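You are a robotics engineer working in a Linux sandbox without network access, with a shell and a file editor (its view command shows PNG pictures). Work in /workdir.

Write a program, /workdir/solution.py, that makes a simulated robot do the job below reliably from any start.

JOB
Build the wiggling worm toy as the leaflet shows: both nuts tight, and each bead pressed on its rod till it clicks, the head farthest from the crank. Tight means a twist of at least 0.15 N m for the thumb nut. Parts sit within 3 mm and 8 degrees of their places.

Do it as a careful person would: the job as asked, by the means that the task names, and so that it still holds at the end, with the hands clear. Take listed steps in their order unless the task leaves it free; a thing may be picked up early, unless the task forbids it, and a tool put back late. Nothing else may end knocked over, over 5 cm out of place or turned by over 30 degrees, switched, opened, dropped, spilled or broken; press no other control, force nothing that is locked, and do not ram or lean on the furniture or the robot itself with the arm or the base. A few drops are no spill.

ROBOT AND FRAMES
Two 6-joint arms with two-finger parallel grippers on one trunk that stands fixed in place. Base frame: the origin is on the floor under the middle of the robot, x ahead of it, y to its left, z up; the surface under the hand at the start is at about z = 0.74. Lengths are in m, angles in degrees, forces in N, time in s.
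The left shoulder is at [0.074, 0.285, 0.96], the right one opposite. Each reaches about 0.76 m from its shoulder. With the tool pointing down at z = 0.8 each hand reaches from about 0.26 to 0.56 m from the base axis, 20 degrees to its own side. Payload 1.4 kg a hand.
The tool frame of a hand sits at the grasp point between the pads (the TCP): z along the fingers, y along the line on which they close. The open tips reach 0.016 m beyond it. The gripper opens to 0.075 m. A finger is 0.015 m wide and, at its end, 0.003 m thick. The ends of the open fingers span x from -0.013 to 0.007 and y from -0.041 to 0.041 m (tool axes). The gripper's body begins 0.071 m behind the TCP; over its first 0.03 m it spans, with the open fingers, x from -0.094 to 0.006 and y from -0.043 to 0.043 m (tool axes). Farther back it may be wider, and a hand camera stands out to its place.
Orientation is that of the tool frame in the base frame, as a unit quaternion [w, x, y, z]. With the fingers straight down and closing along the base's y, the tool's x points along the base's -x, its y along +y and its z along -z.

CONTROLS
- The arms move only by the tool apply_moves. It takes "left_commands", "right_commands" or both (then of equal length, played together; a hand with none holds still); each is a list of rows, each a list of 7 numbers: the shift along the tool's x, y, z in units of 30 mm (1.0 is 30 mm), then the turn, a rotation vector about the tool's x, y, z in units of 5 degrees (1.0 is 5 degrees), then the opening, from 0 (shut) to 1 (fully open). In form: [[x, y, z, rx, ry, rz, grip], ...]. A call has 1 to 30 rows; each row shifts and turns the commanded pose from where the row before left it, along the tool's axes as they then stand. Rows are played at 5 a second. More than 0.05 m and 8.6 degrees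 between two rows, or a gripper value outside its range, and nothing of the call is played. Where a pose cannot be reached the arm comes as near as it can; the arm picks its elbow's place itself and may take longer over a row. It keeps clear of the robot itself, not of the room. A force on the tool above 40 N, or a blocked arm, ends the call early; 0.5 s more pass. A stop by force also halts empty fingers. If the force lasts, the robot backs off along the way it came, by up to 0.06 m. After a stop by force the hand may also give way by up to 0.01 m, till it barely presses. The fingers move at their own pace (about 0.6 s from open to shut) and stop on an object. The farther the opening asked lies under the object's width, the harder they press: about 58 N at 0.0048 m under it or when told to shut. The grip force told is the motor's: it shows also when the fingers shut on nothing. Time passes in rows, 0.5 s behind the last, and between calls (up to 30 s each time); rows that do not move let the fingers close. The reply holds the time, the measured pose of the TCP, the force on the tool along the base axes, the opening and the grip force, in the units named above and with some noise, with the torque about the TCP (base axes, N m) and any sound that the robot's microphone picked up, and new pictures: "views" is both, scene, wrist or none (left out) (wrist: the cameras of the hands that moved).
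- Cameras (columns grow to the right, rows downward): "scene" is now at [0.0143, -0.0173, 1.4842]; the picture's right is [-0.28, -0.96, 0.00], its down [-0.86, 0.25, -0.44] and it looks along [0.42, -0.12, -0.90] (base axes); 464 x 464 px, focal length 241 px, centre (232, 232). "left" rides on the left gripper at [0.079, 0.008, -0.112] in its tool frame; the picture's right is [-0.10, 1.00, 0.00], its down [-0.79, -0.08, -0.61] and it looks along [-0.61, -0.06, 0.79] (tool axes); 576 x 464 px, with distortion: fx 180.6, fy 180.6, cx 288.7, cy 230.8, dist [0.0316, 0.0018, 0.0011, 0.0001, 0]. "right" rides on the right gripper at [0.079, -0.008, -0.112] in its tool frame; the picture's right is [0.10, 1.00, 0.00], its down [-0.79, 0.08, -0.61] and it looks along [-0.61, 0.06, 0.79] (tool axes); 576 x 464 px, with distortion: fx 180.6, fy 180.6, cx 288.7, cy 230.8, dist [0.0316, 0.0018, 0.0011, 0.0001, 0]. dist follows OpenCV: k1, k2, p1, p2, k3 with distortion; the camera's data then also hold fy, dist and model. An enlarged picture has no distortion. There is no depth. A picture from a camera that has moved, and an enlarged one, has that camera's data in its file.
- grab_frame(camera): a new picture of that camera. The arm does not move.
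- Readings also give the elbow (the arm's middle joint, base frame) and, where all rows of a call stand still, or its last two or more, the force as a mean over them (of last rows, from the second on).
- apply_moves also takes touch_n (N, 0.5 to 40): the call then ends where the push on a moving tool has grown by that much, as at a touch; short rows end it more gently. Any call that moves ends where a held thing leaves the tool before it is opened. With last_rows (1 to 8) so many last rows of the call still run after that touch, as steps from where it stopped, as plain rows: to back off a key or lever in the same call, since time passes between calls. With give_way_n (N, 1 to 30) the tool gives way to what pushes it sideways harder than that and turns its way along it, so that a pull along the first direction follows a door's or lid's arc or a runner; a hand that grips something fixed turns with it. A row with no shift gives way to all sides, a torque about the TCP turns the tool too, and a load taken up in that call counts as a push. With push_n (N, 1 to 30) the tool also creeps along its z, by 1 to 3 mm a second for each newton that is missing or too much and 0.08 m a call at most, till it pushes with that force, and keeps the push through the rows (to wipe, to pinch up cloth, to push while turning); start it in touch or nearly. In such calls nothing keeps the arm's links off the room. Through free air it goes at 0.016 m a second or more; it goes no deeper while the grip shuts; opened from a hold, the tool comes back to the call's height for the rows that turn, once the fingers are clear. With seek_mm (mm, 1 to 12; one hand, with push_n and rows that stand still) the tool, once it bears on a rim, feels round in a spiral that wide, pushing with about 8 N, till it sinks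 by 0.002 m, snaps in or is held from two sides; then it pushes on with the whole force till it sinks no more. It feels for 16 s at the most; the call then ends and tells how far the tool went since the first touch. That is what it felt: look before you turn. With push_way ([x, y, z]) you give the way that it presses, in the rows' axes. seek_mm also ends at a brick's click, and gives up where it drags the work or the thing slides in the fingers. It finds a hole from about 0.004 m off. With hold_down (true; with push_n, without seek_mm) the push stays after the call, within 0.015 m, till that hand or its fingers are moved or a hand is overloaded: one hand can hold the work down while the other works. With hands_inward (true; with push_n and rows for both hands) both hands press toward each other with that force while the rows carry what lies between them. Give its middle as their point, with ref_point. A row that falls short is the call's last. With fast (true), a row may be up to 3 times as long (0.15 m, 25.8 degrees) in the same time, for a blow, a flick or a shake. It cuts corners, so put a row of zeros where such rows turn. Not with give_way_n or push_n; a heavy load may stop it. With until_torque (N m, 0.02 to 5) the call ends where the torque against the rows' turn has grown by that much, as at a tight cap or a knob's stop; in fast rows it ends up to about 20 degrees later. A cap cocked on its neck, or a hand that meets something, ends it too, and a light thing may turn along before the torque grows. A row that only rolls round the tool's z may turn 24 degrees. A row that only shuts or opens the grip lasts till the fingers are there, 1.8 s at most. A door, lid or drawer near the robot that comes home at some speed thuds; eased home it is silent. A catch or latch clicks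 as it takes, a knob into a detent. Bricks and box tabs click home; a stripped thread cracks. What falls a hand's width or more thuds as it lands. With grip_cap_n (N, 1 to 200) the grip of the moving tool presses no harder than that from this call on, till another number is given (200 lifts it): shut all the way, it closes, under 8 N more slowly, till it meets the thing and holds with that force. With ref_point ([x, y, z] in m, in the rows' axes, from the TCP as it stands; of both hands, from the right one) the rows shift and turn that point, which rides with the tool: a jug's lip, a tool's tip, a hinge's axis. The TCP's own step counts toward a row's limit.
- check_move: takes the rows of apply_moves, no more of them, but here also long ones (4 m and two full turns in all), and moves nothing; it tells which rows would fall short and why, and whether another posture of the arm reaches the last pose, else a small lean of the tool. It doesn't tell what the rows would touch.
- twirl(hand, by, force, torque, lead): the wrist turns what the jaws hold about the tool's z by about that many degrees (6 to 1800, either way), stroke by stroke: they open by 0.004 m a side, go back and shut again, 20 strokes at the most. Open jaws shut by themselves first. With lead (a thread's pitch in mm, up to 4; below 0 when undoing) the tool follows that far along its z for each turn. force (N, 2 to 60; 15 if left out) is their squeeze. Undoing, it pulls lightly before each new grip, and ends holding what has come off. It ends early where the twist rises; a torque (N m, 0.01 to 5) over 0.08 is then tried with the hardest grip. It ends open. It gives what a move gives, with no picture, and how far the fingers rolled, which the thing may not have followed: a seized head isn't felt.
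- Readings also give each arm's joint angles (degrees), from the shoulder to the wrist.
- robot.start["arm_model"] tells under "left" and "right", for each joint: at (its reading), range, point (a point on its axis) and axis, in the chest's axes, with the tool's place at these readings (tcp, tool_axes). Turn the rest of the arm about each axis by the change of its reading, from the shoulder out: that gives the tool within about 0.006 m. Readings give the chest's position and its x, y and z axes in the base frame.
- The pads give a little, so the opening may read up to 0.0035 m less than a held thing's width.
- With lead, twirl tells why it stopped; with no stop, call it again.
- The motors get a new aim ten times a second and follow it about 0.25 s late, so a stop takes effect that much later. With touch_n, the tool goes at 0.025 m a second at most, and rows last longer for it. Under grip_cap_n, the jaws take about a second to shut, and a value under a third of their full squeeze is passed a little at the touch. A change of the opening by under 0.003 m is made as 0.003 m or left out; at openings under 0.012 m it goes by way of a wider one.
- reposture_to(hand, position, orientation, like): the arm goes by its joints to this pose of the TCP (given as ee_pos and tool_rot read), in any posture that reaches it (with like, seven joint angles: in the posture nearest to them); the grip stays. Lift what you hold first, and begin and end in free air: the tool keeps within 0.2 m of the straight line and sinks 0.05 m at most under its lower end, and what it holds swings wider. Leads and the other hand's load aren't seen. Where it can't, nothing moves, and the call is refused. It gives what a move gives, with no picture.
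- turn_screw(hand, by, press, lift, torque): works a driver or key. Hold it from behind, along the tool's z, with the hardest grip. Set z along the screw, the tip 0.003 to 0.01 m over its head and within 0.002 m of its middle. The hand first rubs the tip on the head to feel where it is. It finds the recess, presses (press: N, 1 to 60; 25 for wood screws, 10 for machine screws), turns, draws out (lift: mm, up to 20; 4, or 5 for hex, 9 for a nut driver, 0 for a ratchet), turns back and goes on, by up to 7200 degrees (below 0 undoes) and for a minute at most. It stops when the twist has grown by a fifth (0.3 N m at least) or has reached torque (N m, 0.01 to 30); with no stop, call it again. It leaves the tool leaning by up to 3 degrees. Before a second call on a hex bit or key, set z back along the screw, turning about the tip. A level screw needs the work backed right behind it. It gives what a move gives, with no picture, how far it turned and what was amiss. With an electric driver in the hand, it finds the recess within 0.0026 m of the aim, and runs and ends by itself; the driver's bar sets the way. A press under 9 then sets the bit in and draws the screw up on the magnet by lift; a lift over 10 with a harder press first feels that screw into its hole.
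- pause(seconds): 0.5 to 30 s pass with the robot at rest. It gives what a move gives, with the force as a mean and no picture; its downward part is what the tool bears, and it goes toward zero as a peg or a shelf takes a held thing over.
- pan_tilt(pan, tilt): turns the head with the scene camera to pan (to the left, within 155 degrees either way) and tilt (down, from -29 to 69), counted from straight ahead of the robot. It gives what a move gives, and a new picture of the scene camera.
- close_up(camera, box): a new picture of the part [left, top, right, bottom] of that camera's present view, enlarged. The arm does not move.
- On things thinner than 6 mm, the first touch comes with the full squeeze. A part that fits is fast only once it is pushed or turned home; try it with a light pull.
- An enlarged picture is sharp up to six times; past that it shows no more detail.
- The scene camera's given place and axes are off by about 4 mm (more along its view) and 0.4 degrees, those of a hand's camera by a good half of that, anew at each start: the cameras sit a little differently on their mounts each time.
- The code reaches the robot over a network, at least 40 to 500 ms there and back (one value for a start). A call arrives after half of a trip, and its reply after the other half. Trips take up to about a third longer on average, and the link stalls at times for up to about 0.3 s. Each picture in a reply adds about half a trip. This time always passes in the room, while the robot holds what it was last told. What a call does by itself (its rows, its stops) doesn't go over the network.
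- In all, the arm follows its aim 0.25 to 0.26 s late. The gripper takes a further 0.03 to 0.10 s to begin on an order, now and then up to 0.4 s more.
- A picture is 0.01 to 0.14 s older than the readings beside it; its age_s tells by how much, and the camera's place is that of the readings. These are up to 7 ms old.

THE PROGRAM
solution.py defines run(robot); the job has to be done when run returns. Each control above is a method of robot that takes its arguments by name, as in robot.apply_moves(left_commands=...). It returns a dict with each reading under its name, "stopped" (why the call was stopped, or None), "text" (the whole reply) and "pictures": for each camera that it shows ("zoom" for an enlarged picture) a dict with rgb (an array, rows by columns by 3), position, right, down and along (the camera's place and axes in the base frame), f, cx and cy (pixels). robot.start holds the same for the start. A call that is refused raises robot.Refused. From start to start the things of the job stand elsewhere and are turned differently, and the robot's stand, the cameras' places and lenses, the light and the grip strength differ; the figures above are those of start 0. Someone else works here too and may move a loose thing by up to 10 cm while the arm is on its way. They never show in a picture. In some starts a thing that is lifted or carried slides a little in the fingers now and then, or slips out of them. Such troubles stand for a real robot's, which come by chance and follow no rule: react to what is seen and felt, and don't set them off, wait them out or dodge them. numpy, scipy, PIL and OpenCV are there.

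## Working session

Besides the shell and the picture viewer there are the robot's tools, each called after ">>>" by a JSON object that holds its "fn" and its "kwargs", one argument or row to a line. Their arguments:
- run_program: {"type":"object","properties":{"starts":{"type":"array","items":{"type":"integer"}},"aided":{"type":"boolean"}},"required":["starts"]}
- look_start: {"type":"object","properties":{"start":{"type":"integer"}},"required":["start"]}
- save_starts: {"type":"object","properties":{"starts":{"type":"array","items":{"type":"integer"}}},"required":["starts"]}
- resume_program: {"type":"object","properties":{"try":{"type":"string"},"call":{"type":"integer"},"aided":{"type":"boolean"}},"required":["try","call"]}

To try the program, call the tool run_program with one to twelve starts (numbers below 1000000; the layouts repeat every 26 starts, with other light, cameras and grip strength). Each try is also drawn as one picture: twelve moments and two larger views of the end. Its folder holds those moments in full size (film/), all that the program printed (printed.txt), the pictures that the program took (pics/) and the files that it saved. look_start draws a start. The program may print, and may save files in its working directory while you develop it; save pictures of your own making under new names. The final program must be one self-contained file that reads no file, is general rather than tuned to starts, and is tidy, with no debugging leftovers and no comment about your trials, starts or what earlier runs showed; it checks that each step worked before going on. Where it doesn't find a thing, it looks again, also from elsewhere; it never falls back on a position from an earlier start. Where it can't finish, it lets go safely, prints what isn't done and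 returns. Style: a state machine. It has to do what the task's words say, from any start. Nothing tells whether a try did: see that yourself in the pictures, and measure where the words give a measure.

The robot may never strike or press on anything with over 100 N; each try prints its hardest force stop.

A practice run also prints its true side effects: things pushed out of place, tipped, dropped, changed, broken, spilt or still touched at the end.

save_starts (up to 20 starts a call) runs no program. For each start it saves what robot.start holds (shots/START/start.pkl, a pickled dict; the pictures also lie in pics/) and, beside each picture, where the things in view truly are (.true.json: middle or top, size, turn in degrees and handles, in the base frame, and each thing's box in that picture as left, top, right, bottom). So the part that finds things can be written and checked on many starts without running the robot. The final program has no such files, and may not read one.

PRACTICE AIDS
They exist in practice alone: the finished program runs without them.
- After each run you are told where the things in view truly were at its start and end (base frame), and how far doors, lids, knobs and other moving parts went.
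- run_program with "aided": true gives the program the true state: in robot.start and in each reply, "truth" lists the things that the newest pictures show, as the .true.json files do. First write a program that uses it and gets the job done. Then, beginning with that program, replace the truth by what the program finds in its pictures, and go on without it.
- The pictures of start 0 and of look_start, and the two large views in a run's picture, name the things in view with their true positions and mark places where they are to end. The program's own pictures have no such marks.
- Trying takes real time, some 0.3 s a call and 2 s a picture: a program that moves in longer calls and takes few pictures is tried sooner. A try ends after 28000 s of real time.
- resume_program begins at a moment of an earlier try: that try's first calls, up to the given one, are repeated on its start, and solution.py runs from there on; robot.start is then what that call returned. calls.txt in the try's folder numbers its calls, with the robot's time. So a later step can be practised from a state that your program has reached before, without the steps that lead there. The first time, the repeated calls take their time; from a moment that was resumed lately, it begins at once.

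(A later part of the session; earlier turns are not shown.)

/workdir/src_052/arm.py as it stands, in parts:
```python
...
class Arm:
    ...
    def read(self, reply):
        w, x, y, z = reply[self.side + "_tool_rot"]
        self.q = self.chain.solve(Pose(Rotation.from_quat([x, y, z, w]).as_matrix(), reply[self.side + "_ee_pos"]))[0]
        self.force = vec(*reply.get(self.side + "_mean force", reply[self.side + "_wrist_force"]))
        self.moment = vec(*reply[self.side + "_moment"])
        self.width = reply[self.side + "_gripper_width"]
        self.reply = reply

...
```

>>> {"fn": "run_program", "kwargs": {
  "starts": [308,309,310,311,324,325,326,327,328,329,330,331]
}}

```text
start 308: the program ran to its end; ended at 2114 s after 1428 calls; force stops 0; side effects: none; picture: runs/052_start308/film.png
truly, at the start (base frame, m): guide bar middle [0.34, 0.042, 0.758], turned -84.0 degrees; grass card middle [0.61, -0.063, 0.773], turned -90.0 degrees; push rod middle [0.42, 0.204, 0.791], turned -90.0 degrees; push rod middle [0.47, 0.204, 0.791], turned -90.0 degrees; push rod middle [0.52, 0.204, 0.791], turned -90.0 degrees; push rod middle [0.57, 0.204, 0.791], turned -90.0 degrees; push rod middle [0.42, 0.156, 0.791], turned -90.0 degrees; push rod middle [0.47, 0.156, 0.791], turned -90.0 degrees; push rod middle [0.52, 0.156, 0.791], turned -90.0 degrees; push rod middle [0.57, 0.156, 0.791], turned -90.0 degrees; thumb nut middle [0.349, -0.179, 0.755], turned 159.0 degrees; thumb nut middle [0.431, -0.165, 0.755], turned -93.0 degrees; head bead middle [0.515, -0.363, 0.762], turned -90.0 degrees; body bead middle [0.434, -0.06, 0.762], turned 108.0 degrees; body bead middle [0.58, -0.363, 0.762], turned -90.0 degrees; body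 bead middle [0.429, -0.248, 0.762], turned -125.0 degrees
truly, at the end (base frame, m): guide bar middle [0.511, -0.06, 0.832], turned -89.0 degrees; grass card middle [0.479, -0.06, 0.784], turned -89.0 degrees; push rod middle [0.509, 0.046, 0.857], turned -175.0 degrees; push rod middle [0.509, 0.015, 0.853], turned -104.0 degrees; push rod middle [0.509, -0.015, 0.848], turned -105.0 degrees; push rod middle [0.511, -0.075, 0.849], turned -108.0 degrees; push rod middle [0.513, -0.164, 0.853], turned -112.0 degrees; push rod middle [0.511, -0.134, 0.857], turned -121.0 degrees; push rod middle [0.512, -0.104, 0.855], turned -120.0 degrees; push rod middle [0.511, -0.044, 0.846], turned -104.0 degrees; thumb nut middle [0.507, 0.087, 0.847], turned -171.0 degrees; thumb nut middle [0.513, -0.205, 0.847], turned -95.0 degrees; head bead middle [0.51, 0.045, 0.897], turned -86.0 degrees; body bead middle [0.508, 0.015, 0.893], turned 123.0 degrees; body bead middle [0.508, -0.015, 0.887], turned -16.0 degrees; body bead middle [0.512, -0.044, 0.885], turned -77.0 degrees
The toy is built.

start 309: the program ran to its end; ended at 3002 s after 2048 calls; force stops 0; side effects: none; picture: runs/052_start309/film.png
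truly, at the start (base frame, m): guide bar middle [0.315, -0.113, 0.758], turned -90.0 degrees; grass card middle [0.56, -0.113, 0.773], turned -90.0 degrees; push rod middle [0.37, 0.154, 0.791], turned -90.0 degrees; push rod middle [0.42, 0.154, 0.791], turned -90.0 degrees; push rod middle [0.47, 0.154, 0.791], turned -90.0 degrees; push rod middle [0.52, 0.154, 0.791], turned -90.0 degrees; push rod middle [0.37, 0.106, 0.791], turned -90.0 degrees; push rod middle [0.42, 0.106, 0.791], turned -90.0 degrees; push rod middle [0.47, 0.106, 0.791], turned -90.0 degrees; push rod middle [0.52, 0.106, 0.791], turned -90.0 degrees; thumb nut middle [0.367, -0.104, 0.755], turned 6.0 degrees; thumb nut middle [0.269, -0.141, 0.755], turned 169.0 degrees; head bead middle [0.345, -0.434, 0.762], turned 122.0 degrees; body bead middle [0.436, -0.33, 0.762], turned -138.0 degrees; body bead middle [0.279, -0.319, 0.762], turned -153.0 degrees; body bead middle [0.251, -0.255, 0.753], turned -90.0 degrees
truly, at the end (base frame, m): guide bar middle [0.456, -0.107, 0.832], turned -89.0 degrees; grass card middle [0.424, -0.107, 0.784], turned -89.0 degrees; push rod middle [0.455, -0.001, 0.857], turned -44.0 degrees; push rod middle [0.458, -0.151, 0.854], turned -134.0 degrees; push rod middle [0.454, -0.062, 0.848], turned -117.0 degrees; push rod middle [0.456, -0.091, 0.845], turned -113.0 degrees; push rod middle [0.458, -0.211, 0.854], turned -134.0 degrees; push rod middle [0.457, -0.182, 0.857], turned -134.0 degrees; push rod middle [0.456, -0.122, 0.848], turned -120.0 degrees; push rod middle [0.454, -0.032, 0.854], turned -107.0 degrees; thumb nut middle [0.452, 0.04, 0.847], turned -5.0 degrees; thumb nut middle [0.459, -0.252, 0.847], turned 100.0 degrees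; head bead middle [0.456, -0.001, 0.897], turned -89.0 degrees; body bead middle [0.458, -0.151, 0.894], turned -109.0 degrees; body bead middle [0.453, -0.062, 0.888], turned 163.0 degrees; body bead middle [0.458, -0.091, 0.885], turned -25.0 degrees
take: something is in the fingers' way
The toy is built.

start 310: the program ran to its end; ended at 2761 s after 1539 calls; force stops 0; side effects: none; picture: runs/052_start310/film.png
truly, at the start (base frame, m): guide bar middle [0.265, 0.037, 0.758], turned -90.0 degrees; grass card middle [0.51, 0.037, 0.773], turned -90.0 degrees; push rod middle [0.32, 0.304, 0.791], turned -90.0 degrees; push rod middle [0.37, 0.304, 0.791], turned -90.0 degrees; push rod middle [0.42, 0.304, 0.791], turned -90.0 degrees; push rod middle [0.47, 0.304, 0.791], turned -90.0 degrees; push rod middle [0.32, 0.256, 0.791], turned -90.0 degrees; push rod middle [0.37, 0.256, 0.791], turned -90.0 degrees; push rod middle [0.42, 0.256, 0.791], turned -90.0 degrees; push rod middle [0.47, 0.256, 0.791], turned -90.0 degrees; thumb nut middle [0.209, -0.023, 0.753], turned -77.0 degrees; thumb nut middle [0.311, -0.094, 0.755], turned 102.0 degrees; head bead middle [0.556, -0.278, 0.762], turned 137.0 degrees; body bead middle [0.326, -0.176, 0.762], turned 75.0 degrees; body bead middle [0.48, -0.263, 0.762], turned -90.0 degrees; body bead middle [0.532, -0.228, 0.762], turned 90.0 degrees
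truly, at the end (base frame, m): guide bar middle [0.409, 0.034, 0.832], turned -89.0 degrees; grass card middle [0.377, 0.034, 0.784], turned -89.0 degrees; push rod middle [0.409, 0.139, 0.857], turned -32.0 degrees; push rod middle [0.408, 0.079, 0.849], turned -121.0 degrees; push rod middle [0.41, -0.01, 0.854], turned -136.0 degrees; push rod middle [0.41, -0.071, 0.855], turned -134.0 degrees; push rod middle [0.408, 0.11, 0.855], turned -74.0 degrees; push rod middle [0.409, 0.049, 0.845], turned -86.0 degrees; push rod middle [0.41, 0.019, 0.848], turned -75.0 degrees; push rod middle [0.411, -0.04, 0.857], turned -134.0 degrees; thumb nut middle [0.411, -0.111, 0.847], turned -158.0 degrees; thumb nut middle [0.407, 0.181, 0.847], turned 142.0 degrees; head bead middle [0.409, 0.139, 0.897], turned -90.0 degrees; body bead middle [0.408, 0.112, 0.894], turned 93.0 degrees; body bead middle [0.406, 0.079, 0.888], turned 2.0 degrees; body bead middle [0.41, 0.049, 0.885], turned 156.0 degrees
The toy is built.

start 311: the program ran to its end; ended at 2735 s after 1650 calls; force stops 0; side effects: none; picture: runs/052_start311/film.png
truly, at the start (base frame, m): guide bar middle [0.265, -0.013, 0.758], turned -90.0 degrees; grass card middle [0.51, -0.013, 0.773], turned -90.0 degrees; push rod middle [0.32, 0.254, 0.791], turned -90.0 degrees; push rod middle [0.37, 0.254, 0.791], turned -90.0 degrees; push rod middle [0.42, 0.254, 0.791], turned -90.0 degrees; push rod middle [0.47, 0.254, 0.791], turned -90.0 degrees; push rod middle [0.32, 0.206, 0.791], turned -90.0 degrees; push rod middle [0.37, 0.206, 0.791], turned -90.0 degrees; push rod middle [0.42, 0.206, 0.791], turned -90.0 degrees; push rod middle [0.47, 0.206, 0.791],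 turned -90.0 degrees; thumb nut middle [0.208, 0.057, 0.752], turned -77.0 degrees; thumb nut middle [0.243, -0.209, 0.755], turned 153.0 degrees; head bead middle [0.392, -0.376, 0.753], turned -179.0 degrees; body bead middle [0.314, -0.164, 0.762], turned -29.0 degrees; body bead middle [0.48, -0.313, 0.762], turned -90.0 degrees; body bead middle [0.253, -0.291, 0.762], turned 151.0 degrees
truly, at the end (base frame, m): guide bar middle [0.402, -0.009, 0.832], turned -90.0 degrees; grass card middle [0.37, -0.008, 0.784], turned -90.0 degrees; push rod middle [0.402, 0.096, 0.857], turned 102.0 degrees; push rod middle [0.402, 0.037, 0.848], turned -135.0 degrees; push rod middle [0.402, -0.024, 0.848], turned -106.0 degrees; push rod middle [0.4, -0.084, 0.857], turned -136.0 degrees; push rod middle [0.402, 0.067, 0.854], turned -105.0 degrees; push rod middle [0.403, 0.006, 0.845], turned -93.0 degrees; push rod middle [0.402, -0.054, 0.855], turned -105.0 degrees; push rod middle [0.401, -0.113, 0.854], turned -106.0 degrees; thumb nut middle [0.401, -0.154, 0.847], turned 173.0 degrees; thumb nut middle [0.403, 0.138, 0.847], turned -143.0 degrees; head bead middle [0.401, 0.096, 0.897], turned -88.0 degrees; body bead middle [0.402, 0.068, 0.893], turned -49.0 degrees; body bead middle [0.402, -0.024, 0.888], turned -6.0 degrees; body bead middle [0.402, -0.055, 0.894], turned 178.0 degrees
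press: the bead doesn't click
The toy is built.

start 324: the program ran to its end; ended at 1670 s after 1379 calls; force stops 0; side effects: none; picture: runs/052_start324/film.png
truly, at the start (base frame, m): guide bar middle [0.365, -0.063, 0.758], turned -90.0 degrees; grass card middle [0.61, -0.063, 0.773], turned -90.0 degrees; push rod middle [0.42, 0.204, 0.791], turned -90.0 degrees; push rod middle [0.47, 0.204, 0.791], turned -90.0 degrees; push rod middle [0.52, 0.204, 0.791], turned -90.0 degrees; push rod middle [0.57, 0.204, 0.791], turned -90.0 degrees; push rod middle [0.42, 0.156, 0.791], turned -90.0 degrees; push rod middle [0.47, 0.156, 0.791], turned -90.0 degrees; push rod middle [0.52, 0.156, 0.791], turned -90.0 degrees; push rod middle [0.57, 0.156, 0.791], turned -90.0 degrees; thumb nut middle [0.432, -0.183, 0.755], turned 19.0 degrees; thumb nut middle [0.421, 0.033, 0.755], turned -139.0 degrees; body bead middle [0.472, -0.353, 0.762], turned -37.0 degrees; body bead middle [0.679, -0.364, 0.762], turned 81.0 degrees; body bead middle [0.331, -0.303, 0.762], turned -13.0 degrees; body bead middle [0.321, -0.392, 0.762], turned -66.0 degrees
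truly, at the end (base frame, m): guide bar middle [0.505, -0.057, 0.832], turned -88.0 degrees; grass card middle [0.473, -0.058, 0.784], turned -89.0 degrees; push rod middle [0.501, 0.048, 0.857], turned -50.0 degrees; push rod middle [0.503, 0.018, 0.854], turned -104.0 degrees; push rod middle [0.504, -0.042, 0.845], turned -99.0 degrees; push rod middle [0.505, -0.071, 0.848], turned -116.0 degrees; push rod middle [0.507, -0.162, 0.854], turned -114.0 degrees; push rod middle [0.506, -0.132, 0.857], turned -116.0 degrees; push rod middle [0.507, -0.102, 0.854], turned -133.0 degrees; push rod middle [0.503, -0.012, 0.848], turned -109.0 degrees; thumb nut middle [0.508, -0.203, 0.847], turned -7.0 degrees; thumb nut middle [0.501, 0.089, 0.847], turned -143.0 degrees; head bead middle [0.499, 0.048, 0.897], turned -86.0 degrees; body bead middle [0.503, 0.018, 0.893], turned 11.0 degrees; body bead middle [0.505, -0.069, 0.888], turned 177.0 degrees; body bead middle [0.507, -0.102, 0.894], turned 34.0 degrees
The toy is built.

start 325: the program ran to its end; ended at 2523 s after 1535 calls; force stops 0; side effects: none; picture: runs/052_start325/film.png
truly, at the start (base frame, m): guide bar middle [0.365, 0.087, 0.758], turned -90.0 degrees; grass card middle [0.61, 0.087, 0.773], turned -90.0 degrees; push rod middle [0.42, 0.354, 0.791], turned -90.0 degrees; push rod middle [0.47, 0.354, 0.791], turned -90.0 degrees; push rod middle [0.52, 0.354, 0.791], turned -90.0 degrees; push rod middle [0.57, 0.354, 0.791], turned -90.0 degrees; push rod middle [0.42, 0.306, 0.791], turned -90.0 degrees; push rod middle [0.47, 0.306, 0.791], turned -90.0 degrees; push rod middle [0.52, 0.306, 0.791], turned -90.0 degrees; push rod middle [0.57,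 0.306, 0.791], turned -90.0 degrees; thumb nut middle [0.422, 0.142, 0.755], turned -82.0 degrees; thumb nut middle [0.335, -0.176, 0.755], turned -22.0 degrees; head bead middle [0.523, -0.261, 0.753], turned -144.0 degrees; body bead middle [0.413, 0.059, 0.762], turned 121.0 degrees; body bead middle [0.58, -0.213, 0.762], turned -90.0 degrees; body bead middle [0.446, -0.177, 0.762], turned -127.0 degrees
truly, at the end (base frame, m): guide bar middle [0.5, 0.091, 0.832], turned -91.0 degrees; grass card middle [0.468, 0.091, 0.784], turned -91.0 degrees; push rod middle [0.501, 0.196, 0.857], turned -35.0 degrees; push rod middle [0.499, 0.106, 0.845], turned -129.0 degrees; push rod middle [0.499, 0.016, 0.857], turned -117.0 degrees; push rod middle [0.5, 0.135, 0.849], turned -108.0 degrees; push rod middle [0.5, 0.165, 0.855], turned -106.0 degrees; push rod middle [0.5, 0.046, 0.853], turned -106.0 degrees; push rod middle [0.498, -0.014, 0.855], turned -127.0 degrees; push rod middle [0.5, 0.075, 0.848], turned -106.0 degrees; thumb nut middle [0.498, -0.055, 0.847], turned -113.0 degrees; thumb nut middle [0.501, 0.237, 0.847], turned 22.0 degrees; head bead middle [0.5, 0.196, 0.897], turned -91.0 degrees; body bead middle [0.499, 0.106, 0.885], turned 98.0 degrees; body bead middle [0.5, 0.134, 0.888], turned -30.0 degrees; body bead middle [0.5, 0.046, 0.893], turned -84.0 degrees
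The toy is built.

start 326: the program ran to its end; ended at 1963 s after 1355 calls; force stops 0; side effects: none; picture: runs/052_start326/film.png
truly, at the start (base frame, m): guide bar middle [0.26, -0.009, 0.758], turned 88.0 degrees; grass card middle [0.51, -0.113, 0.773], turned -90.0 degrees; push rod middle [0.32, 0.154, 0.791], turned -90.0 degrees; push rod middle [0.37, 0.154, 0.791], turned -90.0 degrees; push rod middle [0.42, 0.154, 0.791], turned -90.0 degrees; push rod middle [0.47, 0.154, 0.791], turned -90.0 degrees; push rod middle [0.32, 0.106, 0.791], turned -90.0 degrees; push rod middle [0.37, 0.106, 0.791], turned -90.0 degrees; push rod middle [0.42, 0.106, 0.791], turned -90.0 degrees; push rod middle [0.47, 0.106, 0.791], turned -90.0 degrees; thumb nut middle [0.207, -0.235, 0.752], turned 137.0 degrees; thumb nut middle [0.321, -0.297, 0.755], turned -166.0 degrees; head bead middle [0.379, -0.412, 0.762], turned -150.0 degrees; body bead middle [0.389, -0.32, 0.762], turned 60.0 degrees; body bead middle [0.48, -0.413, 0.762], turned -90.0 degrees; body bead middle [0.321, -0.079, 0.762], turned -108.0 degrees
truly, at the end (base frame, m): guide bar middle [0.404, -0.112, 0.832], turned 91.0 degrees; grass card middle [0.372, -0.112, 0.784], turned -89.0 degrees; push rod middle [0.405, -0.156, 0.855], turned -152.0 degrees; push rod middle [0.402, -0.007, 0.857], turned -120.0 degrees; push rod middle [0.403, -0.037, 0.854], turned -117.0 degrees; push rod middle [0.404, -0.097, 0.845], turned -129.0 degrees; push rod middle [0.404, -0.218, 0.854], turned -136.0 degrees; push rod middle [0.404, -0.187, 0.857], turned -134.0 degrees; push rod middle [0.404, -0.127, 0.849], turned -115.0 degrees; push rod middle [0.403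, -0.067, 0.848], turned -105.0 degrees; thumb nut middle [0.405, -0.258, 0.847], turned 38.0 degrees; thumb nut middle [0.402, 0.034, 0.847], turned -155.0 degrees; head bead middle [0.401, -0.007, 0.897], turned -89.0 degrees; body bead middle [0.405, -0.097, 0.885], turned 95.0 degrees; body bead middle [0.401, -0.067, 0.887], turned 19.0 degrees; body bead middle [0.404, -0.038, 0.893], turned -103.0 degrees
The toy is built.

start 327: the program ran to its end; ended at 1676 s after 1402 calls; force stops 0; side effects: none; picture: runs/052_start327/film.png
truly, at the start (base frame, m): guide bar middle [0.265, 0.037, 0.758], turned -90.0 degrees; grass card middle [0.51, 0.037, 0.773], turned -90.0 degrees; push rod middle [0.32, 0.304, 0.791], turned -90.0 degrees; push rod middle [0.37, 0.304, 0.791], turned -90.0 degrees; push rod middle [0.42, 0.304, 0.791], turned -90.0 degrees; push rod middle [0.47, 0.304, 0.791], turned -90.0 degrees; push rod middle [0.32, 0.256, 0.791], turned -90.0 degrees; push rod middle [0.37, 0.256, 0.791], turned -90.0 degrees; push rod middle [0.42, 0.256, 0.791], turned -90.0 degrees; push rod middle [0.47, 0.256, 0.791], turned -90.0 degrees; thumb nut middle [0.321, -0.122, 0.755], turned -49.0 degrees; thumb nut middle [0.331, -0.06, 0.755], turned -43.0 degrees; head bead middle [0.407, -0.286, 0.762], turned 0.0 degrees; body bead middle [0.216, -0.072, 0.762], turned 99.0 degrees; body bead middle [0.527, -0.269, 0.762], turned -2.0 degrees; body bead middle [0.37, -0.237, 0.762], turned 35.0 degrees
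truly, at the end (base frame, m): guide bar middle [0.401, 0.037, 0.832], turned -93.0 degrees; grass card middle [0.369, 0.04, 0.784], turned -92.0 degrees; push rod middle [0.406, 0.142, 0.857], turned 85.0 degrees; push rod middle [0.402, 0.083, 0.849], turned -108.0 degrees; push rod middle [0.4, 0.023, 0.847], turned -106.0 degrees; push rod middle [0.397, -0.037, 0.857], turned -124.0 degrees; push rod middle [0.403, 0.113, 0.855], turned -108.0 degrees; push rod middle [0.401, 0.052, 0.845], turned -110.0 degrees; push rod middle [0.4, -0.007, 0.853], turned -107.0 degrees; push rod middle [0.396, -0.067, 0.855], turned -137.0 degrees; thumb nut middle [0.395, -0.108, 0.847], turned -84.0 degrees; thumb nut middle [0.407, 0.184, 0.847], turned -12.0 degrees; head bead middle [0.407, 0.142, 0.897], turned -92.0 degrees; body bead middle [0.395, -0.066, 0.894], turned 38.0 degrees; body bead middle [0.399, 0.023, 0.887], turned 72.0 degrees; body bead middle [0.402, 0.113, 0.894], turned 77.0 degrees
The toy is built.

start 328: the program ran to its end; ended at 1960 s after 1444 calls; force stops 0; side effects: none; picture: runs/052_start328/film.png
truly, at the start (base frame, m): guide bar middle [0.265, 0.037, 0.758], turned -90.0 degrees; grass card middle [0.51, 0.037, 0.773], turned -90.0 degrees; push rod middle [0.32, 0.304, 0.791], turned -90.0 degrees; push rod middle [0.37, 0.304, 0.791], turned -90.0 degrees; push rod middle [0.42, 0.304, 0.791], turned -90.0 degrees; push rod middle [0.47, 0.304, 0.791], turned -90.0 degrees; push rod middle [0.32, 0.256, 0.791], turned -90.0 degrees; push rod middle [0.37, 0.256, 0.791], turned -90.0 degrees; push rod middle [0.42, 0.256, 0.791], turned -90.0 degrees; push rod middle [0.47, 0.256, 0.791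], turned -90.0 degrees; thumb nut middle [0.207, 0.048, 0.752], turned -116.0 degrees; thumb nut middle [0.412, -0.213, 0.755], turned -91.0 degrees; head bead middle [0.457, -0.328, 0.753], turned -79.0 degrees; body bead middle [0.23, -0.215, 0.762], turned 33.0 degrees; body bead middle [0.542, -0.266, 0.762], turned -177.0 degrees; body bead middle [0.378, -0.16, 0.762], turned 72.0 degrees
truly, at the end (base frame, m): guide bar middle [0.402, 0.038, 0.832], turned -91.0 degrees; grass card middle [0.37, 0.039, 0.784], turned -91.0 degrees; push rod middle [0.404, 0.144, 0.857], turned -108.0 degrees; push rod middle [0.402, 0.083, 0.848], turned -107.0 degrees; push rod middle [0.401, -0.006, 0.855], turned -124.0 degrees; push rod middle [0.399, -0.066, 0.853], turned -136.0 degrees; push rod middle [0.402, 0.114, 0.853], turned -99.0 degrees; push rod middle [0.402, 0.054, 0.846], turned -105.0 degrees; push rod middle [0.402, 0.024, 0.849], turned -107.0 degrees; push rod middle [0.401, -0.036, 0.857], turned -126.0 degrees; thumb nut middle [0.4, -0.107, 0.847], turned -26.0 degrees; thumb nut middle [0.403, 0.185, 0.847], turned -53.0 degrees; head bead middle [0.405, 0.144, 0.897], turned -91.0 degrees; body bead middle [0.401, -0.005, 0.894], turned 58.0 degrees; body bead middle [0.402, 0.082, 0.887], turned -95.0 degrees; body bead middle [0.398, -0.066, 0.893], turned 90.0 degrees
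The toy is built.

start 329: the program ran to its end; ended at 1764 s after 1523 calls; force stops 0; side effects: none; picture: runs/052_start329/film.png
truly, at the start (base frame, m): guide bar middle [0.365, -0.063, 0.758], turned -90.0 degrees; grass card middle [0.61, -0.063, 0.773], turned -90.0 degrees; push rod middle [0.42, 0.204, 0.791], turned -90.0 degrees; push rod middle [0.47, 0.204, 0.791], turned -90.0 degrees; push rod middle [0.52, 0.204, 0.791], turned -90.0 degrees; push rod middle [0.57, 0.204, 0.791], turned -90.0 degrees; push rod middle [0.42, 0.156, 0.791], turned -90.0 degrees; push rod middle [0.47, 0.156, 0.791], turned -90.0 degrees; push rod middle [0.52, 0.156, 0.791], turned -90.0 degrees; push rod middle [0.57, 0.156, 0.791], turned -90.0 degrees; thumb nut middle [0.419, 0.04, 0.755], turned -108.0 degrees; thumb nut middle [0.41, -0.206, 0.755], turned 5.0 degrees; head bead middle [0.457, -0.409, 0.753], turned -133.0 degrees; body bead middle [0.324, -0.26, 0.762], turned 131.0 degrees; body bead middle [0.58, -0.363, 0.762], turned -90.0 degrees; body bead middle [0.483, -0.256, 0.762], turned 172.0 degrees
truly, at the end (base frame, m): guide bar middle [0.5, -0.054, 0.832], turned -91.0 degrees; grass card middle [0.468, -0.054, 0.784], turned -91.0 degrees; push rod middle [0.503, 0.05, 0.857], turned -172.0 degrees; push rod middle [0.501, 0.02, 0.854], turned -104.0 degrees; push rod middle [0.5, -0.01, 0.848], turned -106.0 degrees; push rod middle [0.501, -0.039, 0.845], turned -126.0 degrees; push rod middle [0.497, -0.159, 0.854], turned -127.0 degrees; push rod middle [0.498, -0.13, 0.857], turned -119.0 degrees; push rod middle [0.5, -0.1, 0.854], turned -125.0 degrees; push rod middle [0.5, -0.07, 0.848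], turned -106.0 degrees; thumb nut middle [0.502, 0.092, 0.847], turned -111.0 degrees; thumb nut middle [0.498, -0.2, 0.847], turned -7.0 degrees; head bead middle [0.503, 0.05, 0.897], turned -95.0 degrees; body bead middle [0.502, -0.039, 0.885], turned 140.0 degrees; body bead middle [0.499, -0.01, 0.888], turned -16.0 degrees; body bead middle [0.501, -0.1, 0.894], turned -161.0 degrees
take: the part has slipped from the fingers
take: the part has slipped from the fingers
The toy is built.

start 330: the program ran to its end; ended at 2916 s after 1721 calls; force stops 0; side effects: none; picture: runs/052_start330/film.png
truly, at the start (base frame, m): guide bar middle [0.415, -0.013, 0.758], turned -90.0 degrees; grass card middle [0.66, -0.013, 0.773], turned -90.0 degrees; push rod middle [0.47, 0.254, 0.791], turned -90.0 degrees; push rod middle [0.52, 0.254, 0.791], turned -90.0 degrees; push rod middle [0.57, 0.254, 0.791], turned -90.0 degrees; push rod middle [0.62, 0.254, 0.791], turned -90.0 degrees; push rod middle [0.47, 0.206, 0.791], turned -90.0 degrees; push rod middle [0.52, 0.206, 0.791], turned -90.0 degrees; push rod middle [0.57, 0.206, 0.791], turned -90.0 degrees; push rod middle [0.62, 0.206, 0.791], turned -90.0 degrees; thumb nut middle [0.352, 0.052, 0.746], turned -23.0 degrees; thumb nut middle [0.36, -0.098, 0.753], turned 34.0 degrees; head bead middle [0.548, -0.394, 0.753], turned 140.0 degrees; body bead middle [0.417, -0.212, 0.762], turned 149.0 degrees; body bead middle [0.63, -0.313, 0.762], turned -90.0 degrees; body bead middle [0.481, -0.198, 0.762], turned -126.0 degrees
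truly, at the end (base frame, m): guide bar middle [0.549, -0.011, 0.832], turned -89.0 degrees; grass card middle [0.517, -0.012, 0.784], turned -89.0 degrees; push rod middle [0.548, 0.033, 0.848], turned -110.0 degrees; push rod middle [0.55, -0.026, 0.848], turned -108.0 degrees; push rod middle [0.552, -0.086, 0.857], turned -131.0 degrees; push rod middle [0.547, 0.064, 0.854], turned -104.0 degrees; push rod middle [0.551, -0.117, 0.855], turned -107.0 degrees; push rod middle [0.55, 0.004, 0.845], turned -107.0 degrees; push rod middle [0.551, -0.057, 0.854], turned -134.0 degrees; push rod middle [0.547, 0.094, 0.857], turned -3.0 degrees; thumb nut middle [0.547, 0.135, 0.847], turned -93.0 degrees; thumb nut middle [0.552, -0.157, 0.847], turned 128.0 degrees; head bead middle [0.548, 0.094, 0.897], turned -87.0 degrees; body bead middle [0.551, 0.004, 0.885], turned -168.0 degrees; body bead middle [0.548, 0.032, 0.888], turned -5.0 degrees; body bead middle [0.546, 0.064, 0.894], turned -96.0 degrees
take: something is in the fingers' way
take: something is in the fingers' way
take: something is in the fingers' way
take: something is in the fingers' way
take: something is in the fingers' way
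The toy is built.

start 331: the program ran to its end; ended at 2193 s after 1554 calls; force stops 0; side effects: none; picture: runs/052_start331/film.png
truly, at the start (base frame, m): guide bar middle [0.365, -0.063, 0.758], turned -90.0 degrees; grass card middle [0.61, -0.063, 0.773], turned -90.0 degrees; push rod middle [0.42, 0.204, 0.791], turned -90.0 degrees; push rod middle [0.47, 0.204, 0.791], turned -90.0 degrees; push rod middle [0.52, 0.204, 0.791], turned -90.0 degrees; push rod middle [0.57, 0.204, 0.791], turned -90.0 degrees; push rod middle [0.42, 0.156, 0.791], turned -90.0 degrees; push rod middle [0.47, 0.156, 0.791], turned -90.0 degrees; push rod middle [0.52, 0.156, 0.791], turned -90.0 degrees; push rod middle [0.57, 0.156, 0.791], turned -90.0 degrees; thumb nut middle [0.423, -0.018, 0.755], turned 90.0 degrees; thumb nut middle [0.307, -0.046, 0.752], turned -13.0 degrees; body bead middle [0.388, -0.328, 0.762], turned -69.0 degrees; body bead middle [0.609, -0.365, 0.762], turned -113.0 degrees; body bead middle [0.318, -0.136, 0.762], turned -102.0 degrees; body bead middle [0.325, -0.466, 0.754], turned 159.0 degrees
truly, at the end (base frame, m): guide bar middle [0.505, -0.056, 0.832], turned -90.0 degrees; grass card middle [0.474, -0.055, 0.784], turned -90.0 degrees; push rod middle [0.505, 0.05, 0.857], turned 174.0 degrees; push rod middle [0.506, 0.019, 0.854], turned -105.0 degrees; push rod middle [0.505, -0.01, 0.848], turned -102.0 degrees; push rod middle [0.506, -0.07, 0.848], turned -115.0 degrees; push rod middle [0.504, -0.161, 0.854], turned -112.0 degrees; push rod middle [0.504, -0.131, 0.857], turned -106.0 degrees; push rod middle [0.506, -0.1, 0.854], turned -136.0 degrees; push rod middle [0.506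, -0.04, 0.845], turned -107.0 degrees; thumb nut middle [0.506, 0.091, 0.847], turned 95.0 degrees; thumb nut middle [0.504, -0.201, 0.847], turned -114.0 degrees; head bead middle [0.504, 0.05, 0.897], turned -91.0 degrees; body bead middle [0.506, -0.099, 0.894], turned -22.0 degrees; body bead middle [0.506, -0.068, 0.888], turned -3.0 degrees; body bead middle [0.504, -0.16, 0.893], turned -82.0 degrees
take: something is in the fingers' way
The toy is built.
```

```bash
cd /workdir && cmp solution.py solution_052.py && echo same && cat tools/end50.py | head -60 && cat tools/b3.py && cat tools/ends.py && ls -d runs/052* tries/052* 2>/dev/null | head -20; ls
```

```text
same
import numpy as np
np.set_printoptions(precision=1,suppress=True,linewidth=200)
# bar, card, 8 rods, 2 nuts, head, 3 beads  (mm)
D={
286:"353 -62 832 320 -62 784 353 13 855 355 43 857 353 -17 849 352 -107 854 351 -168 855 353 -77 848 353 -46 845 352 -137 857 354 84 847 350 -208 847 356 43 897 354 -47 885 352 -78 887 353 -107 893",
287:"503 -105 832 471 -104 784 502 -150 853 503 -120 847 503 -91 846 505 -60 849 499 -210 855 499 -180 857 505 -31 855 508 0 857 508 41 847 498 -251 847 509 0 897 504 -31 895 498 -180 897 502 -150 893",
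288:"454 -55 832 422 -54 784 454 50 857 455 19 854 454 -11 848 455 -69 848 453 -160 854 453 -130 857 454 -40 845 454 -101 854 455 92 847 453 -200 847 453 50 897 454 -40 885 454 -11 888 453 -160 894",
289:"508 -108 832 475 -108 784 509 -152 854 509 -122 848 507 -93 845 506 -63 848 510 -213 854 509 -182 857 505 -33 854 504 -3 857 511 -253 847 503 39 847 502 -3 897 506 -93 885 509 -122 888 509 -150 894",
290:"497 42 832 466 42 784 499 117 854 498 56 845 494 -33 857 494 -64 854 500 147 857 498 86 848 498 27 848 496 -3 854 502 188 847 494 -104 847 499 147 897 500 56 885 498 85 888 494 -64 894",
291:"456 -56 832 424 -56 784 454 49 857 455 19 854 457 -40 845 457 -101 854 456 -160 854 455 -10 848 456 -71 848 455 -131 857 455 91 847 457 -201 847 453 49 897 458 -40 885 453 -10 888 458 -100 894",
292:"506 -106 832 474 -107 784 508 -151 855 506 -120 849 506 -91 845 504 -61 848 509 -210 853 507 -181 857 503 -31 853 502 -1 857 510 -251 847 500 41 847 500 -1 897 507 -91 885 506 -181 897 508 -151 894",
293:"455 -10 832 422 -11 784 455 95 857 454 34 848 455 -25 848 455 -116 855 453 65 855 455 4 845 454 -54 854 456 -85 857 453 136 847 456 -156 847 455 95 897 453 -54 893 454 33 888 454 -116 894",
294:"406 40 832 374 39 784 401 145 857 406 55 845 408 -4 855 409 -65 853 403 115 853 404 86 848 407 25 849 410 -34 857 411 -106 847 400 186 847 401 145 897 408 -3 894 406 25 888 409 -64 893",
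295:"552 -55 832 520 -56 784 550 -10 848 552 -39 845 552 -70 849 548 20 853 555 -159 853 555 -129 857 554 -100 855 549 50 857 547 92 847 557 -200 847 550 50 897 552 -39 885 550 -11 887 554 -101 894",
296:"508 -107 832 476 -108 784 509 -153 854 509 -121 848 507 -92 845 507 -62 848 509 -212 854 508 -182 857 506 -33 854 506 -2 857 505 39 847 511 -253 847 505 -2 897 506 -92 885 509 -120 888 509 -212 893",
297:"407 -60 832 375 -61 784 405 44 857 405 14 853 406 -16 847 407 -76 849 407 -165 853 407 -135 857 407 -45 846 408 -105 855 405 86 847 408 -206 847 403 44 897 408 -105 895 407 -76 888 408 -45 885"}
ys=105-30*np.arange(8); zs=851+6*np.cos(np.radians(60*np.arange(8)))
for s,t in D.items():
    P=np.array(t.split(),float).reshape(-1,3); n=P[10:12]; n=n[np.argsort(-n[:,1])]
    y=(n[0]-n[1])/np.linalg.norm(n[0]-n[1]); x=np.cross(y,[0,0,1]); R=np.c_[x,y,[0,0,1]]
    out=[]
    for o in (n.mean(0),P[0]):
        L=(P-o*(1,1,0))@R
        def off(p,dz): i=np.argmin(abs(ys-p[1])); return np.linalg.norm(p-(0,ys[i],zs[i]+dz))
        out+=[max(off(p,0) for p in L[2:10]),np.array([off(p,39.7) for p in L[12:]])]
    print(s,'bar-nuts',((P[0]-n.mean(0))@R)[:2],'| frame: rods %.1f'%out[0],out[1],'| bar: rods %.1f'%out[2],out[3])
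from v import *
import lib,json,io,contextlib
from PIL import Image
lib.log=lambda *a:None
with contextlib.redirect_stdout(io.StringIO()): from end50 import D
np.set_printoptions(precision=2)
def pic(f,gain=1.0):
    J=json.load(open(f[:-4]+'.json')); J['rgb']=np.array(Image.open(f).convert('RGB')); return View(J,gain)
ALL=[]
for s,t in D.items():
    r=f'/workdir/runs/050_start{s}'; first=pic(r+'/pics/000_scene.png')
    grey=first.img[(first.val>0.15)&(first.val<0.92)&~first.mat_mask()]+0.1; gain=WARM_WHITE/np.median(grey/grey[:,1:2],0)
    fs=sorted(glob.glob(r+'/pics/*_zoom.png'),key=lambda f:int(os.path.basename(f).split('_')[0]))
    S=[pic(f,gain) for f in fs[1:7]]
    P=np.array(t.split(),float).reshape(-1,3)/1e3; n=P[10:12]; n=n[np.argsort(-n[:,1])]
    toy=Pose(swing(EY,n[0]-n[1]),vec(*P[0][:2],MAT_Z))
    H=Head.__new__(Head); H.pose=S[0].told; H.place=lambda v:setattr(v,'pose',H.pose) or v
    mat=H.locate(S,find_mat(S,toy.p))
    sq=[f for f in fs[-30:] if Image.open(f).size==(464,464)][-2:]
    V=[H.place(pic(f,gain)) for f in sq]
    b=Bench(toy)
    for k,p in STEPS: b.parts.append(Part(k,b.home(k,p)[0],p))
    b.track_toy(V); b.track_toy(V); b.tight_nuts=[b.fitted('nut',k) for k in (0,1)]
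    for nut in b.tight_nuts:
        nut.pose=max((b.fit(V,'nut',nut.pose.turned(turn(EZ,a)),WIDE,mm(2,2,0),(0,0,15)) for a in (0,10,20)),key=lambda f:f.share).pose
    b.track_toy(V); b.track_cams(V)
    for nut in b.tight_nuts: b.confirm(V,nut)
    sw=np.array([b.sway(V,p) for p in sorted(b.parts[12:],key=lambda p:p.place)])@b.toy.R*1e3
    face=pose_by_eyes(V[1],b.fitted('head',0).pose.p); print(s,'phase %.1f'%b.phase,'gaze %.1f'%(heading(b.toy.inv()@face) if face else 99),'toy %.1f'%heading(toy),np.linalg.norm(sw,axis=1))
    L=(P[12:]-n.mean(0))@toy.R*1e3
    for p in L:
        i=int(round((105-p[1])/30)); e=sw[i,:2]-(p[0],p[1]-105+30*i); ALL.append((i,*e))
A=np.array(ALL); print(A[:,1:].mean(0),A[:,1:].std(0)); print('head',A[A[:,0]==0,1:].mean(0),A[A[:,0]==0,1:].std(0))
for k,I in (('grey',(1,3,5,7)),('blue',(2,4,6))): m=np.isin(A[:,0],I); print(k,m.sum(),A[m,1:].mean(0),A[m,1:].std(0))
import sys,glob,os
sys.path.insert(0,'/workdir/tools')
from d import *
ims=[];lab=[]
for r in sorted(glob.glob('/workdir/runs/'+sys.argv[1])):
    fs=sorted(glob.glob(r+'/pics/*_zoom.png'),key=lambda f:int(os.path.basename(f).split('_')[0]))
    sq=[f for f in fs[-30:] if Image.open(f).size==(464,464)][-2:]
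    a=[np.array(Image.open(f).convert('RGB'))[90:400] for f in sq[::-1]]
    ims.append(np.hstack(a)); lab.append(r[-8:]+' '+os.path.basename(sq[-1]))
mont(ims,2,0.85,labels=lab)
runs/052_start308
runs/052_start309
runs/052_start310
runs/052_start311
runs/052_start324
runs/052_start325
runs/052_start326
runs/052_start327
runs/052_start328
runs/052_start329
runs/052_start330
runs/052_start331
exp
pics
runs
shots
solution.py
solution_046.py
solution_049.py
solution_052.py
src
src_025
src_027
src_028
src_029
src_034
src_037
src_039
src_040
src_041
src_043
src_044
src_046
src_047
src_049
src_052
src_old
start0
tools
v
```

```bash
cd /workdir && python3 - <<'E'
src=open('tools/end50.py').read()
a=src.index('D={'); b=src.index('ys=105')
D='''D={
308:"511 -60 832 479 -60 784 509 46 857 509 15 853 509 -15 848 511 -75 849 513 -164 853 511 -134 857 512 -104 855 511 -44 846 507 87 847 513 -205 847 510 45 897 508 15 893 508 -15 887 512 -44 885",
309:"456 -107 832 424 -107 784 455 -1 857 458 -151 854 454 -62 848 456 -91 845 458 -211 854 457 -182 857 456 -122 848 454 -32 854 452 40 847 459 -252 847 456 -1 897 458 -151 894 453 -62 888 458 -91 885",
310:"409 34 832 377 34 784 409 139 857 408 79 849 410 -10 854 410 -71 855 408 110 855 409 49 845 410 19 848 411 -40 857 411 -111 847 407 181 847 409 139 897 408 112 894 406 79 888 410 49 885",
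311:"402 -9 832 370 -8 784 402 96 857 402 37 848 402 -24 848 400 -84 857 402 67 854 403 6 845 402 -54 855 401 -113 854 401 -154 847 403 138 847 401 96 897 402 68 893 402 -24 888 402 -55 894",
324:"505 -57 832 473 -58 784 501 48 857 503 18 854 504 -42 845 505 -71 848 507 -162 854 506 -132 857 507 -102 854 503 -12 848 508 -203 847 501 89 847 499 48 897 503 18 893 505 -69 888 507 -102 894",
325:"500 91 832 468 91 784 501 196 857 499 106 845 499 16 857 500 135 849 500 165 855 500 46 853 498 -14 855 500 75 848 498 -55 847 501 237 847 500 196 897 499 106 885 500 134 888 500 46 893",
326:"404 -112 832 372 -112 784 405 -156 855 402 -7 857 403 -37 854 404 -97 845 404 -218 854 404 -187 857 404 -127 849 403 -67 848 405 -258 847 402 34 847 401 -7 897 405 -97 885 401 -67 887 404 -38 893",
327:"401 37 832 369 40 784 406 142 857 402 83 849 400 23 847 397 -37 857 403 113 855 401 52 845 400 -7 853 396 -67 855 395 -108 847 407 184 847 407 142 897 395 -66 894 399 23 887 402 113 894",
328:"402 38 832 370 39 784 404 144 857 402 83 848 401 -6 855 399 -66 853 402 114 853 402 54 846 402 24 849 401 -36 857 400 -107 847 403 185 847 405 144 897 401 -5 894 402 82 887 398 -66 893",
329:"500 -54 832 468 -54 784 503 50 857 501 20 854 500 -10 848 501 -39 845 497 -159 854 498 -130 857 500 -100 854 500 -70 848 502 92 847 498 -200 847 503 50 897 502 -39 885 499 -10 888 501 -100 894",
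330:"549 -11 832 517 -12 784 548 33 848 550 -26 848 552 -86 857 547 64 854 551 -117 855 550 4 845 551 -57 854 547 94 857 547 135 847 552 -157 847 548 94 897 551 4 885 548 32 888 546 64 894",
331:"505 -56 832 474 -55 784 505 50 857 506 19 854 505 -10 848 506 -70 848 504 -161 854 504 -131 857 506 -100 854 506 -40 845 506 91 847 504 -201 847 504 50 897 506 -99 894 506 -68 888 504 -160 893"}
'''
open('tools/end52.py','w').write(src[:a]+D+src[b:])
E
python3 tools/end52.py; python3 tools/ends.py '052_*'; cd tools; sed 's/end50/end52/; s/050_start/052_start/' b3.py > b52.py; timeout 550 python3 b52.py
```

```text
308 bar-nuts [ 1. -1.] | frame: rods 1.6 [2.4 1.3 1.6 2.3] | bar: rods 1.8 [1.2 1.6 2.2 1.7]
309 bar-nuts [ 0.5 -1. ] | frame: rods 2.0 [3.  1.5 1.8 2.9] | bar: rods 1.8 [2.7 1.4 1.9 2.6]
310 bar-nuts [-0. -1.] | frame: rods 1.7 [1.8 2.  2.6 1.6] | bar: rods 1.4 [1.5 3.  2.4 1.2]
311 bar-nuts [ 0. -1.] | frame: rods 1.8 [2.  1.3 1.  2. ] | bar: rods 1.5 [1.7 2.2 0.3 1.1]
324 bar-nuts [ 0.5 -0. ] | frame: rods 1.4 [3.  0.8 3.  1.5] | bar: rods 1.5 [3.5 0.7 3.  1. ]
325 bar-nuts [0.5 0. ] | frame: rods 1.4 [0.7 0.7 2.  1.2] | bar: rods 1.6 [1.1 1.2 2.1 0.8]
326 bar-nuts [ 0.5 -0. ] | frame: rods 1.8 [1.5 1.7 2.2 1.8] | bar: rods 1.5 [1.9 1.2 2.6 1.4]
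327 bar-nuts [ 0. -1.] | frame: rods 1.5 [1.9 1.9 1.6 2.1] | bar: rods 1.8 [1.7 2.6 1.8 2.4]
328 bar-nuts [ 0.5 -1. ] | frame: rods 1.7 [2.4 1.  2.1 2.5] | bar: rods 2.4 [2.2 2.1 1.3 3.2]
329 bar-nuts [0. 0.] | frame: rods 1.8 [1.9 1.8 1.9 1.9] | bar: rods 1.8 [1.9 1.8 1.9 1.9]
330 bar-nuts [-0.5  0. ] | frame: rods 1.5 [0.4 1.8 2.1 2.2] | bar: rods 1.7 [0.9 2.3 2.  1.7]
331 bar-nuts [ 0. -1.] | frame: rods 1.3 [1.7 1.7 2.3 0.8] | bar: rods 1.6 [2.  2.4 3.2 1.3]
308 phase 9.0 gaze 3.4 toy 1.2 [1.58 1.39 1.45 1.87 2.41 1.77 1.78 1.33]
309 phase -0.7 gaze -0.2 toy 1.4 [2.55 2.24 2.05 2.49 2.61 2.16 1.58 0.54]
310 phase -5.6 gaze -0.5 toy 0.8 [2.29 2.48 2.13 1.49 1.36 0.95 2.33 0.67]
311 phase 4.2 gaze 2.1 toy -0.4 [1.54 1.64 2.06 1.4  0.96 1.41 2.09 0.53]
324 phase 1.4 gaze 2.3 toy 1.4 [2.18 1.37 2.01 2.1  2.31 1.73 1.02 0.85]
325 phase -6.6 gaze -1.2 toy -0.6 [0.39 0.82 1.25 1.08 2.19 1.   0.9  2.  ]
326 phase 5.1 gaze 0.9 toy 0.6 [1.68 1.22 1.98 1.6  1.56 1.73 1.12 2.41]
327 phase -6.8 gaze 0.4 toy -2.4 [1.97 1.34 2.17 1.59 1.04 1.82 2.16 1.25]
328 phase 8.3 gaze 0.2 toy -0.6 [2.29 1.58 1.61 0.87 0.97 1.37 1.5  2.13]
329 phase 1.2 gaze -3.0 toy -0.8 [1.89 2.05 1.73 2.3  2.36 2.27 1.42 1.26]
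330 phase -5.4 gaze 2.3 toy 1.0 [0.94 1.67 1.83 2.48 1.95 1.4  1.4  1.03]
331 phase 1.8 gaze -0.3 toy -0.4 [1.88 1.42 1.54 1.57 2.28 1.71 1.87 0.38]
[0.19 0.13] [0.42 0.45]
head [0.12 0.3 ] [0.43 0.41]
grey 24 [0.17 0.06] [0.45 0.38]
blue 12 [0.29 0.1 ] [0.29 0.55]
```

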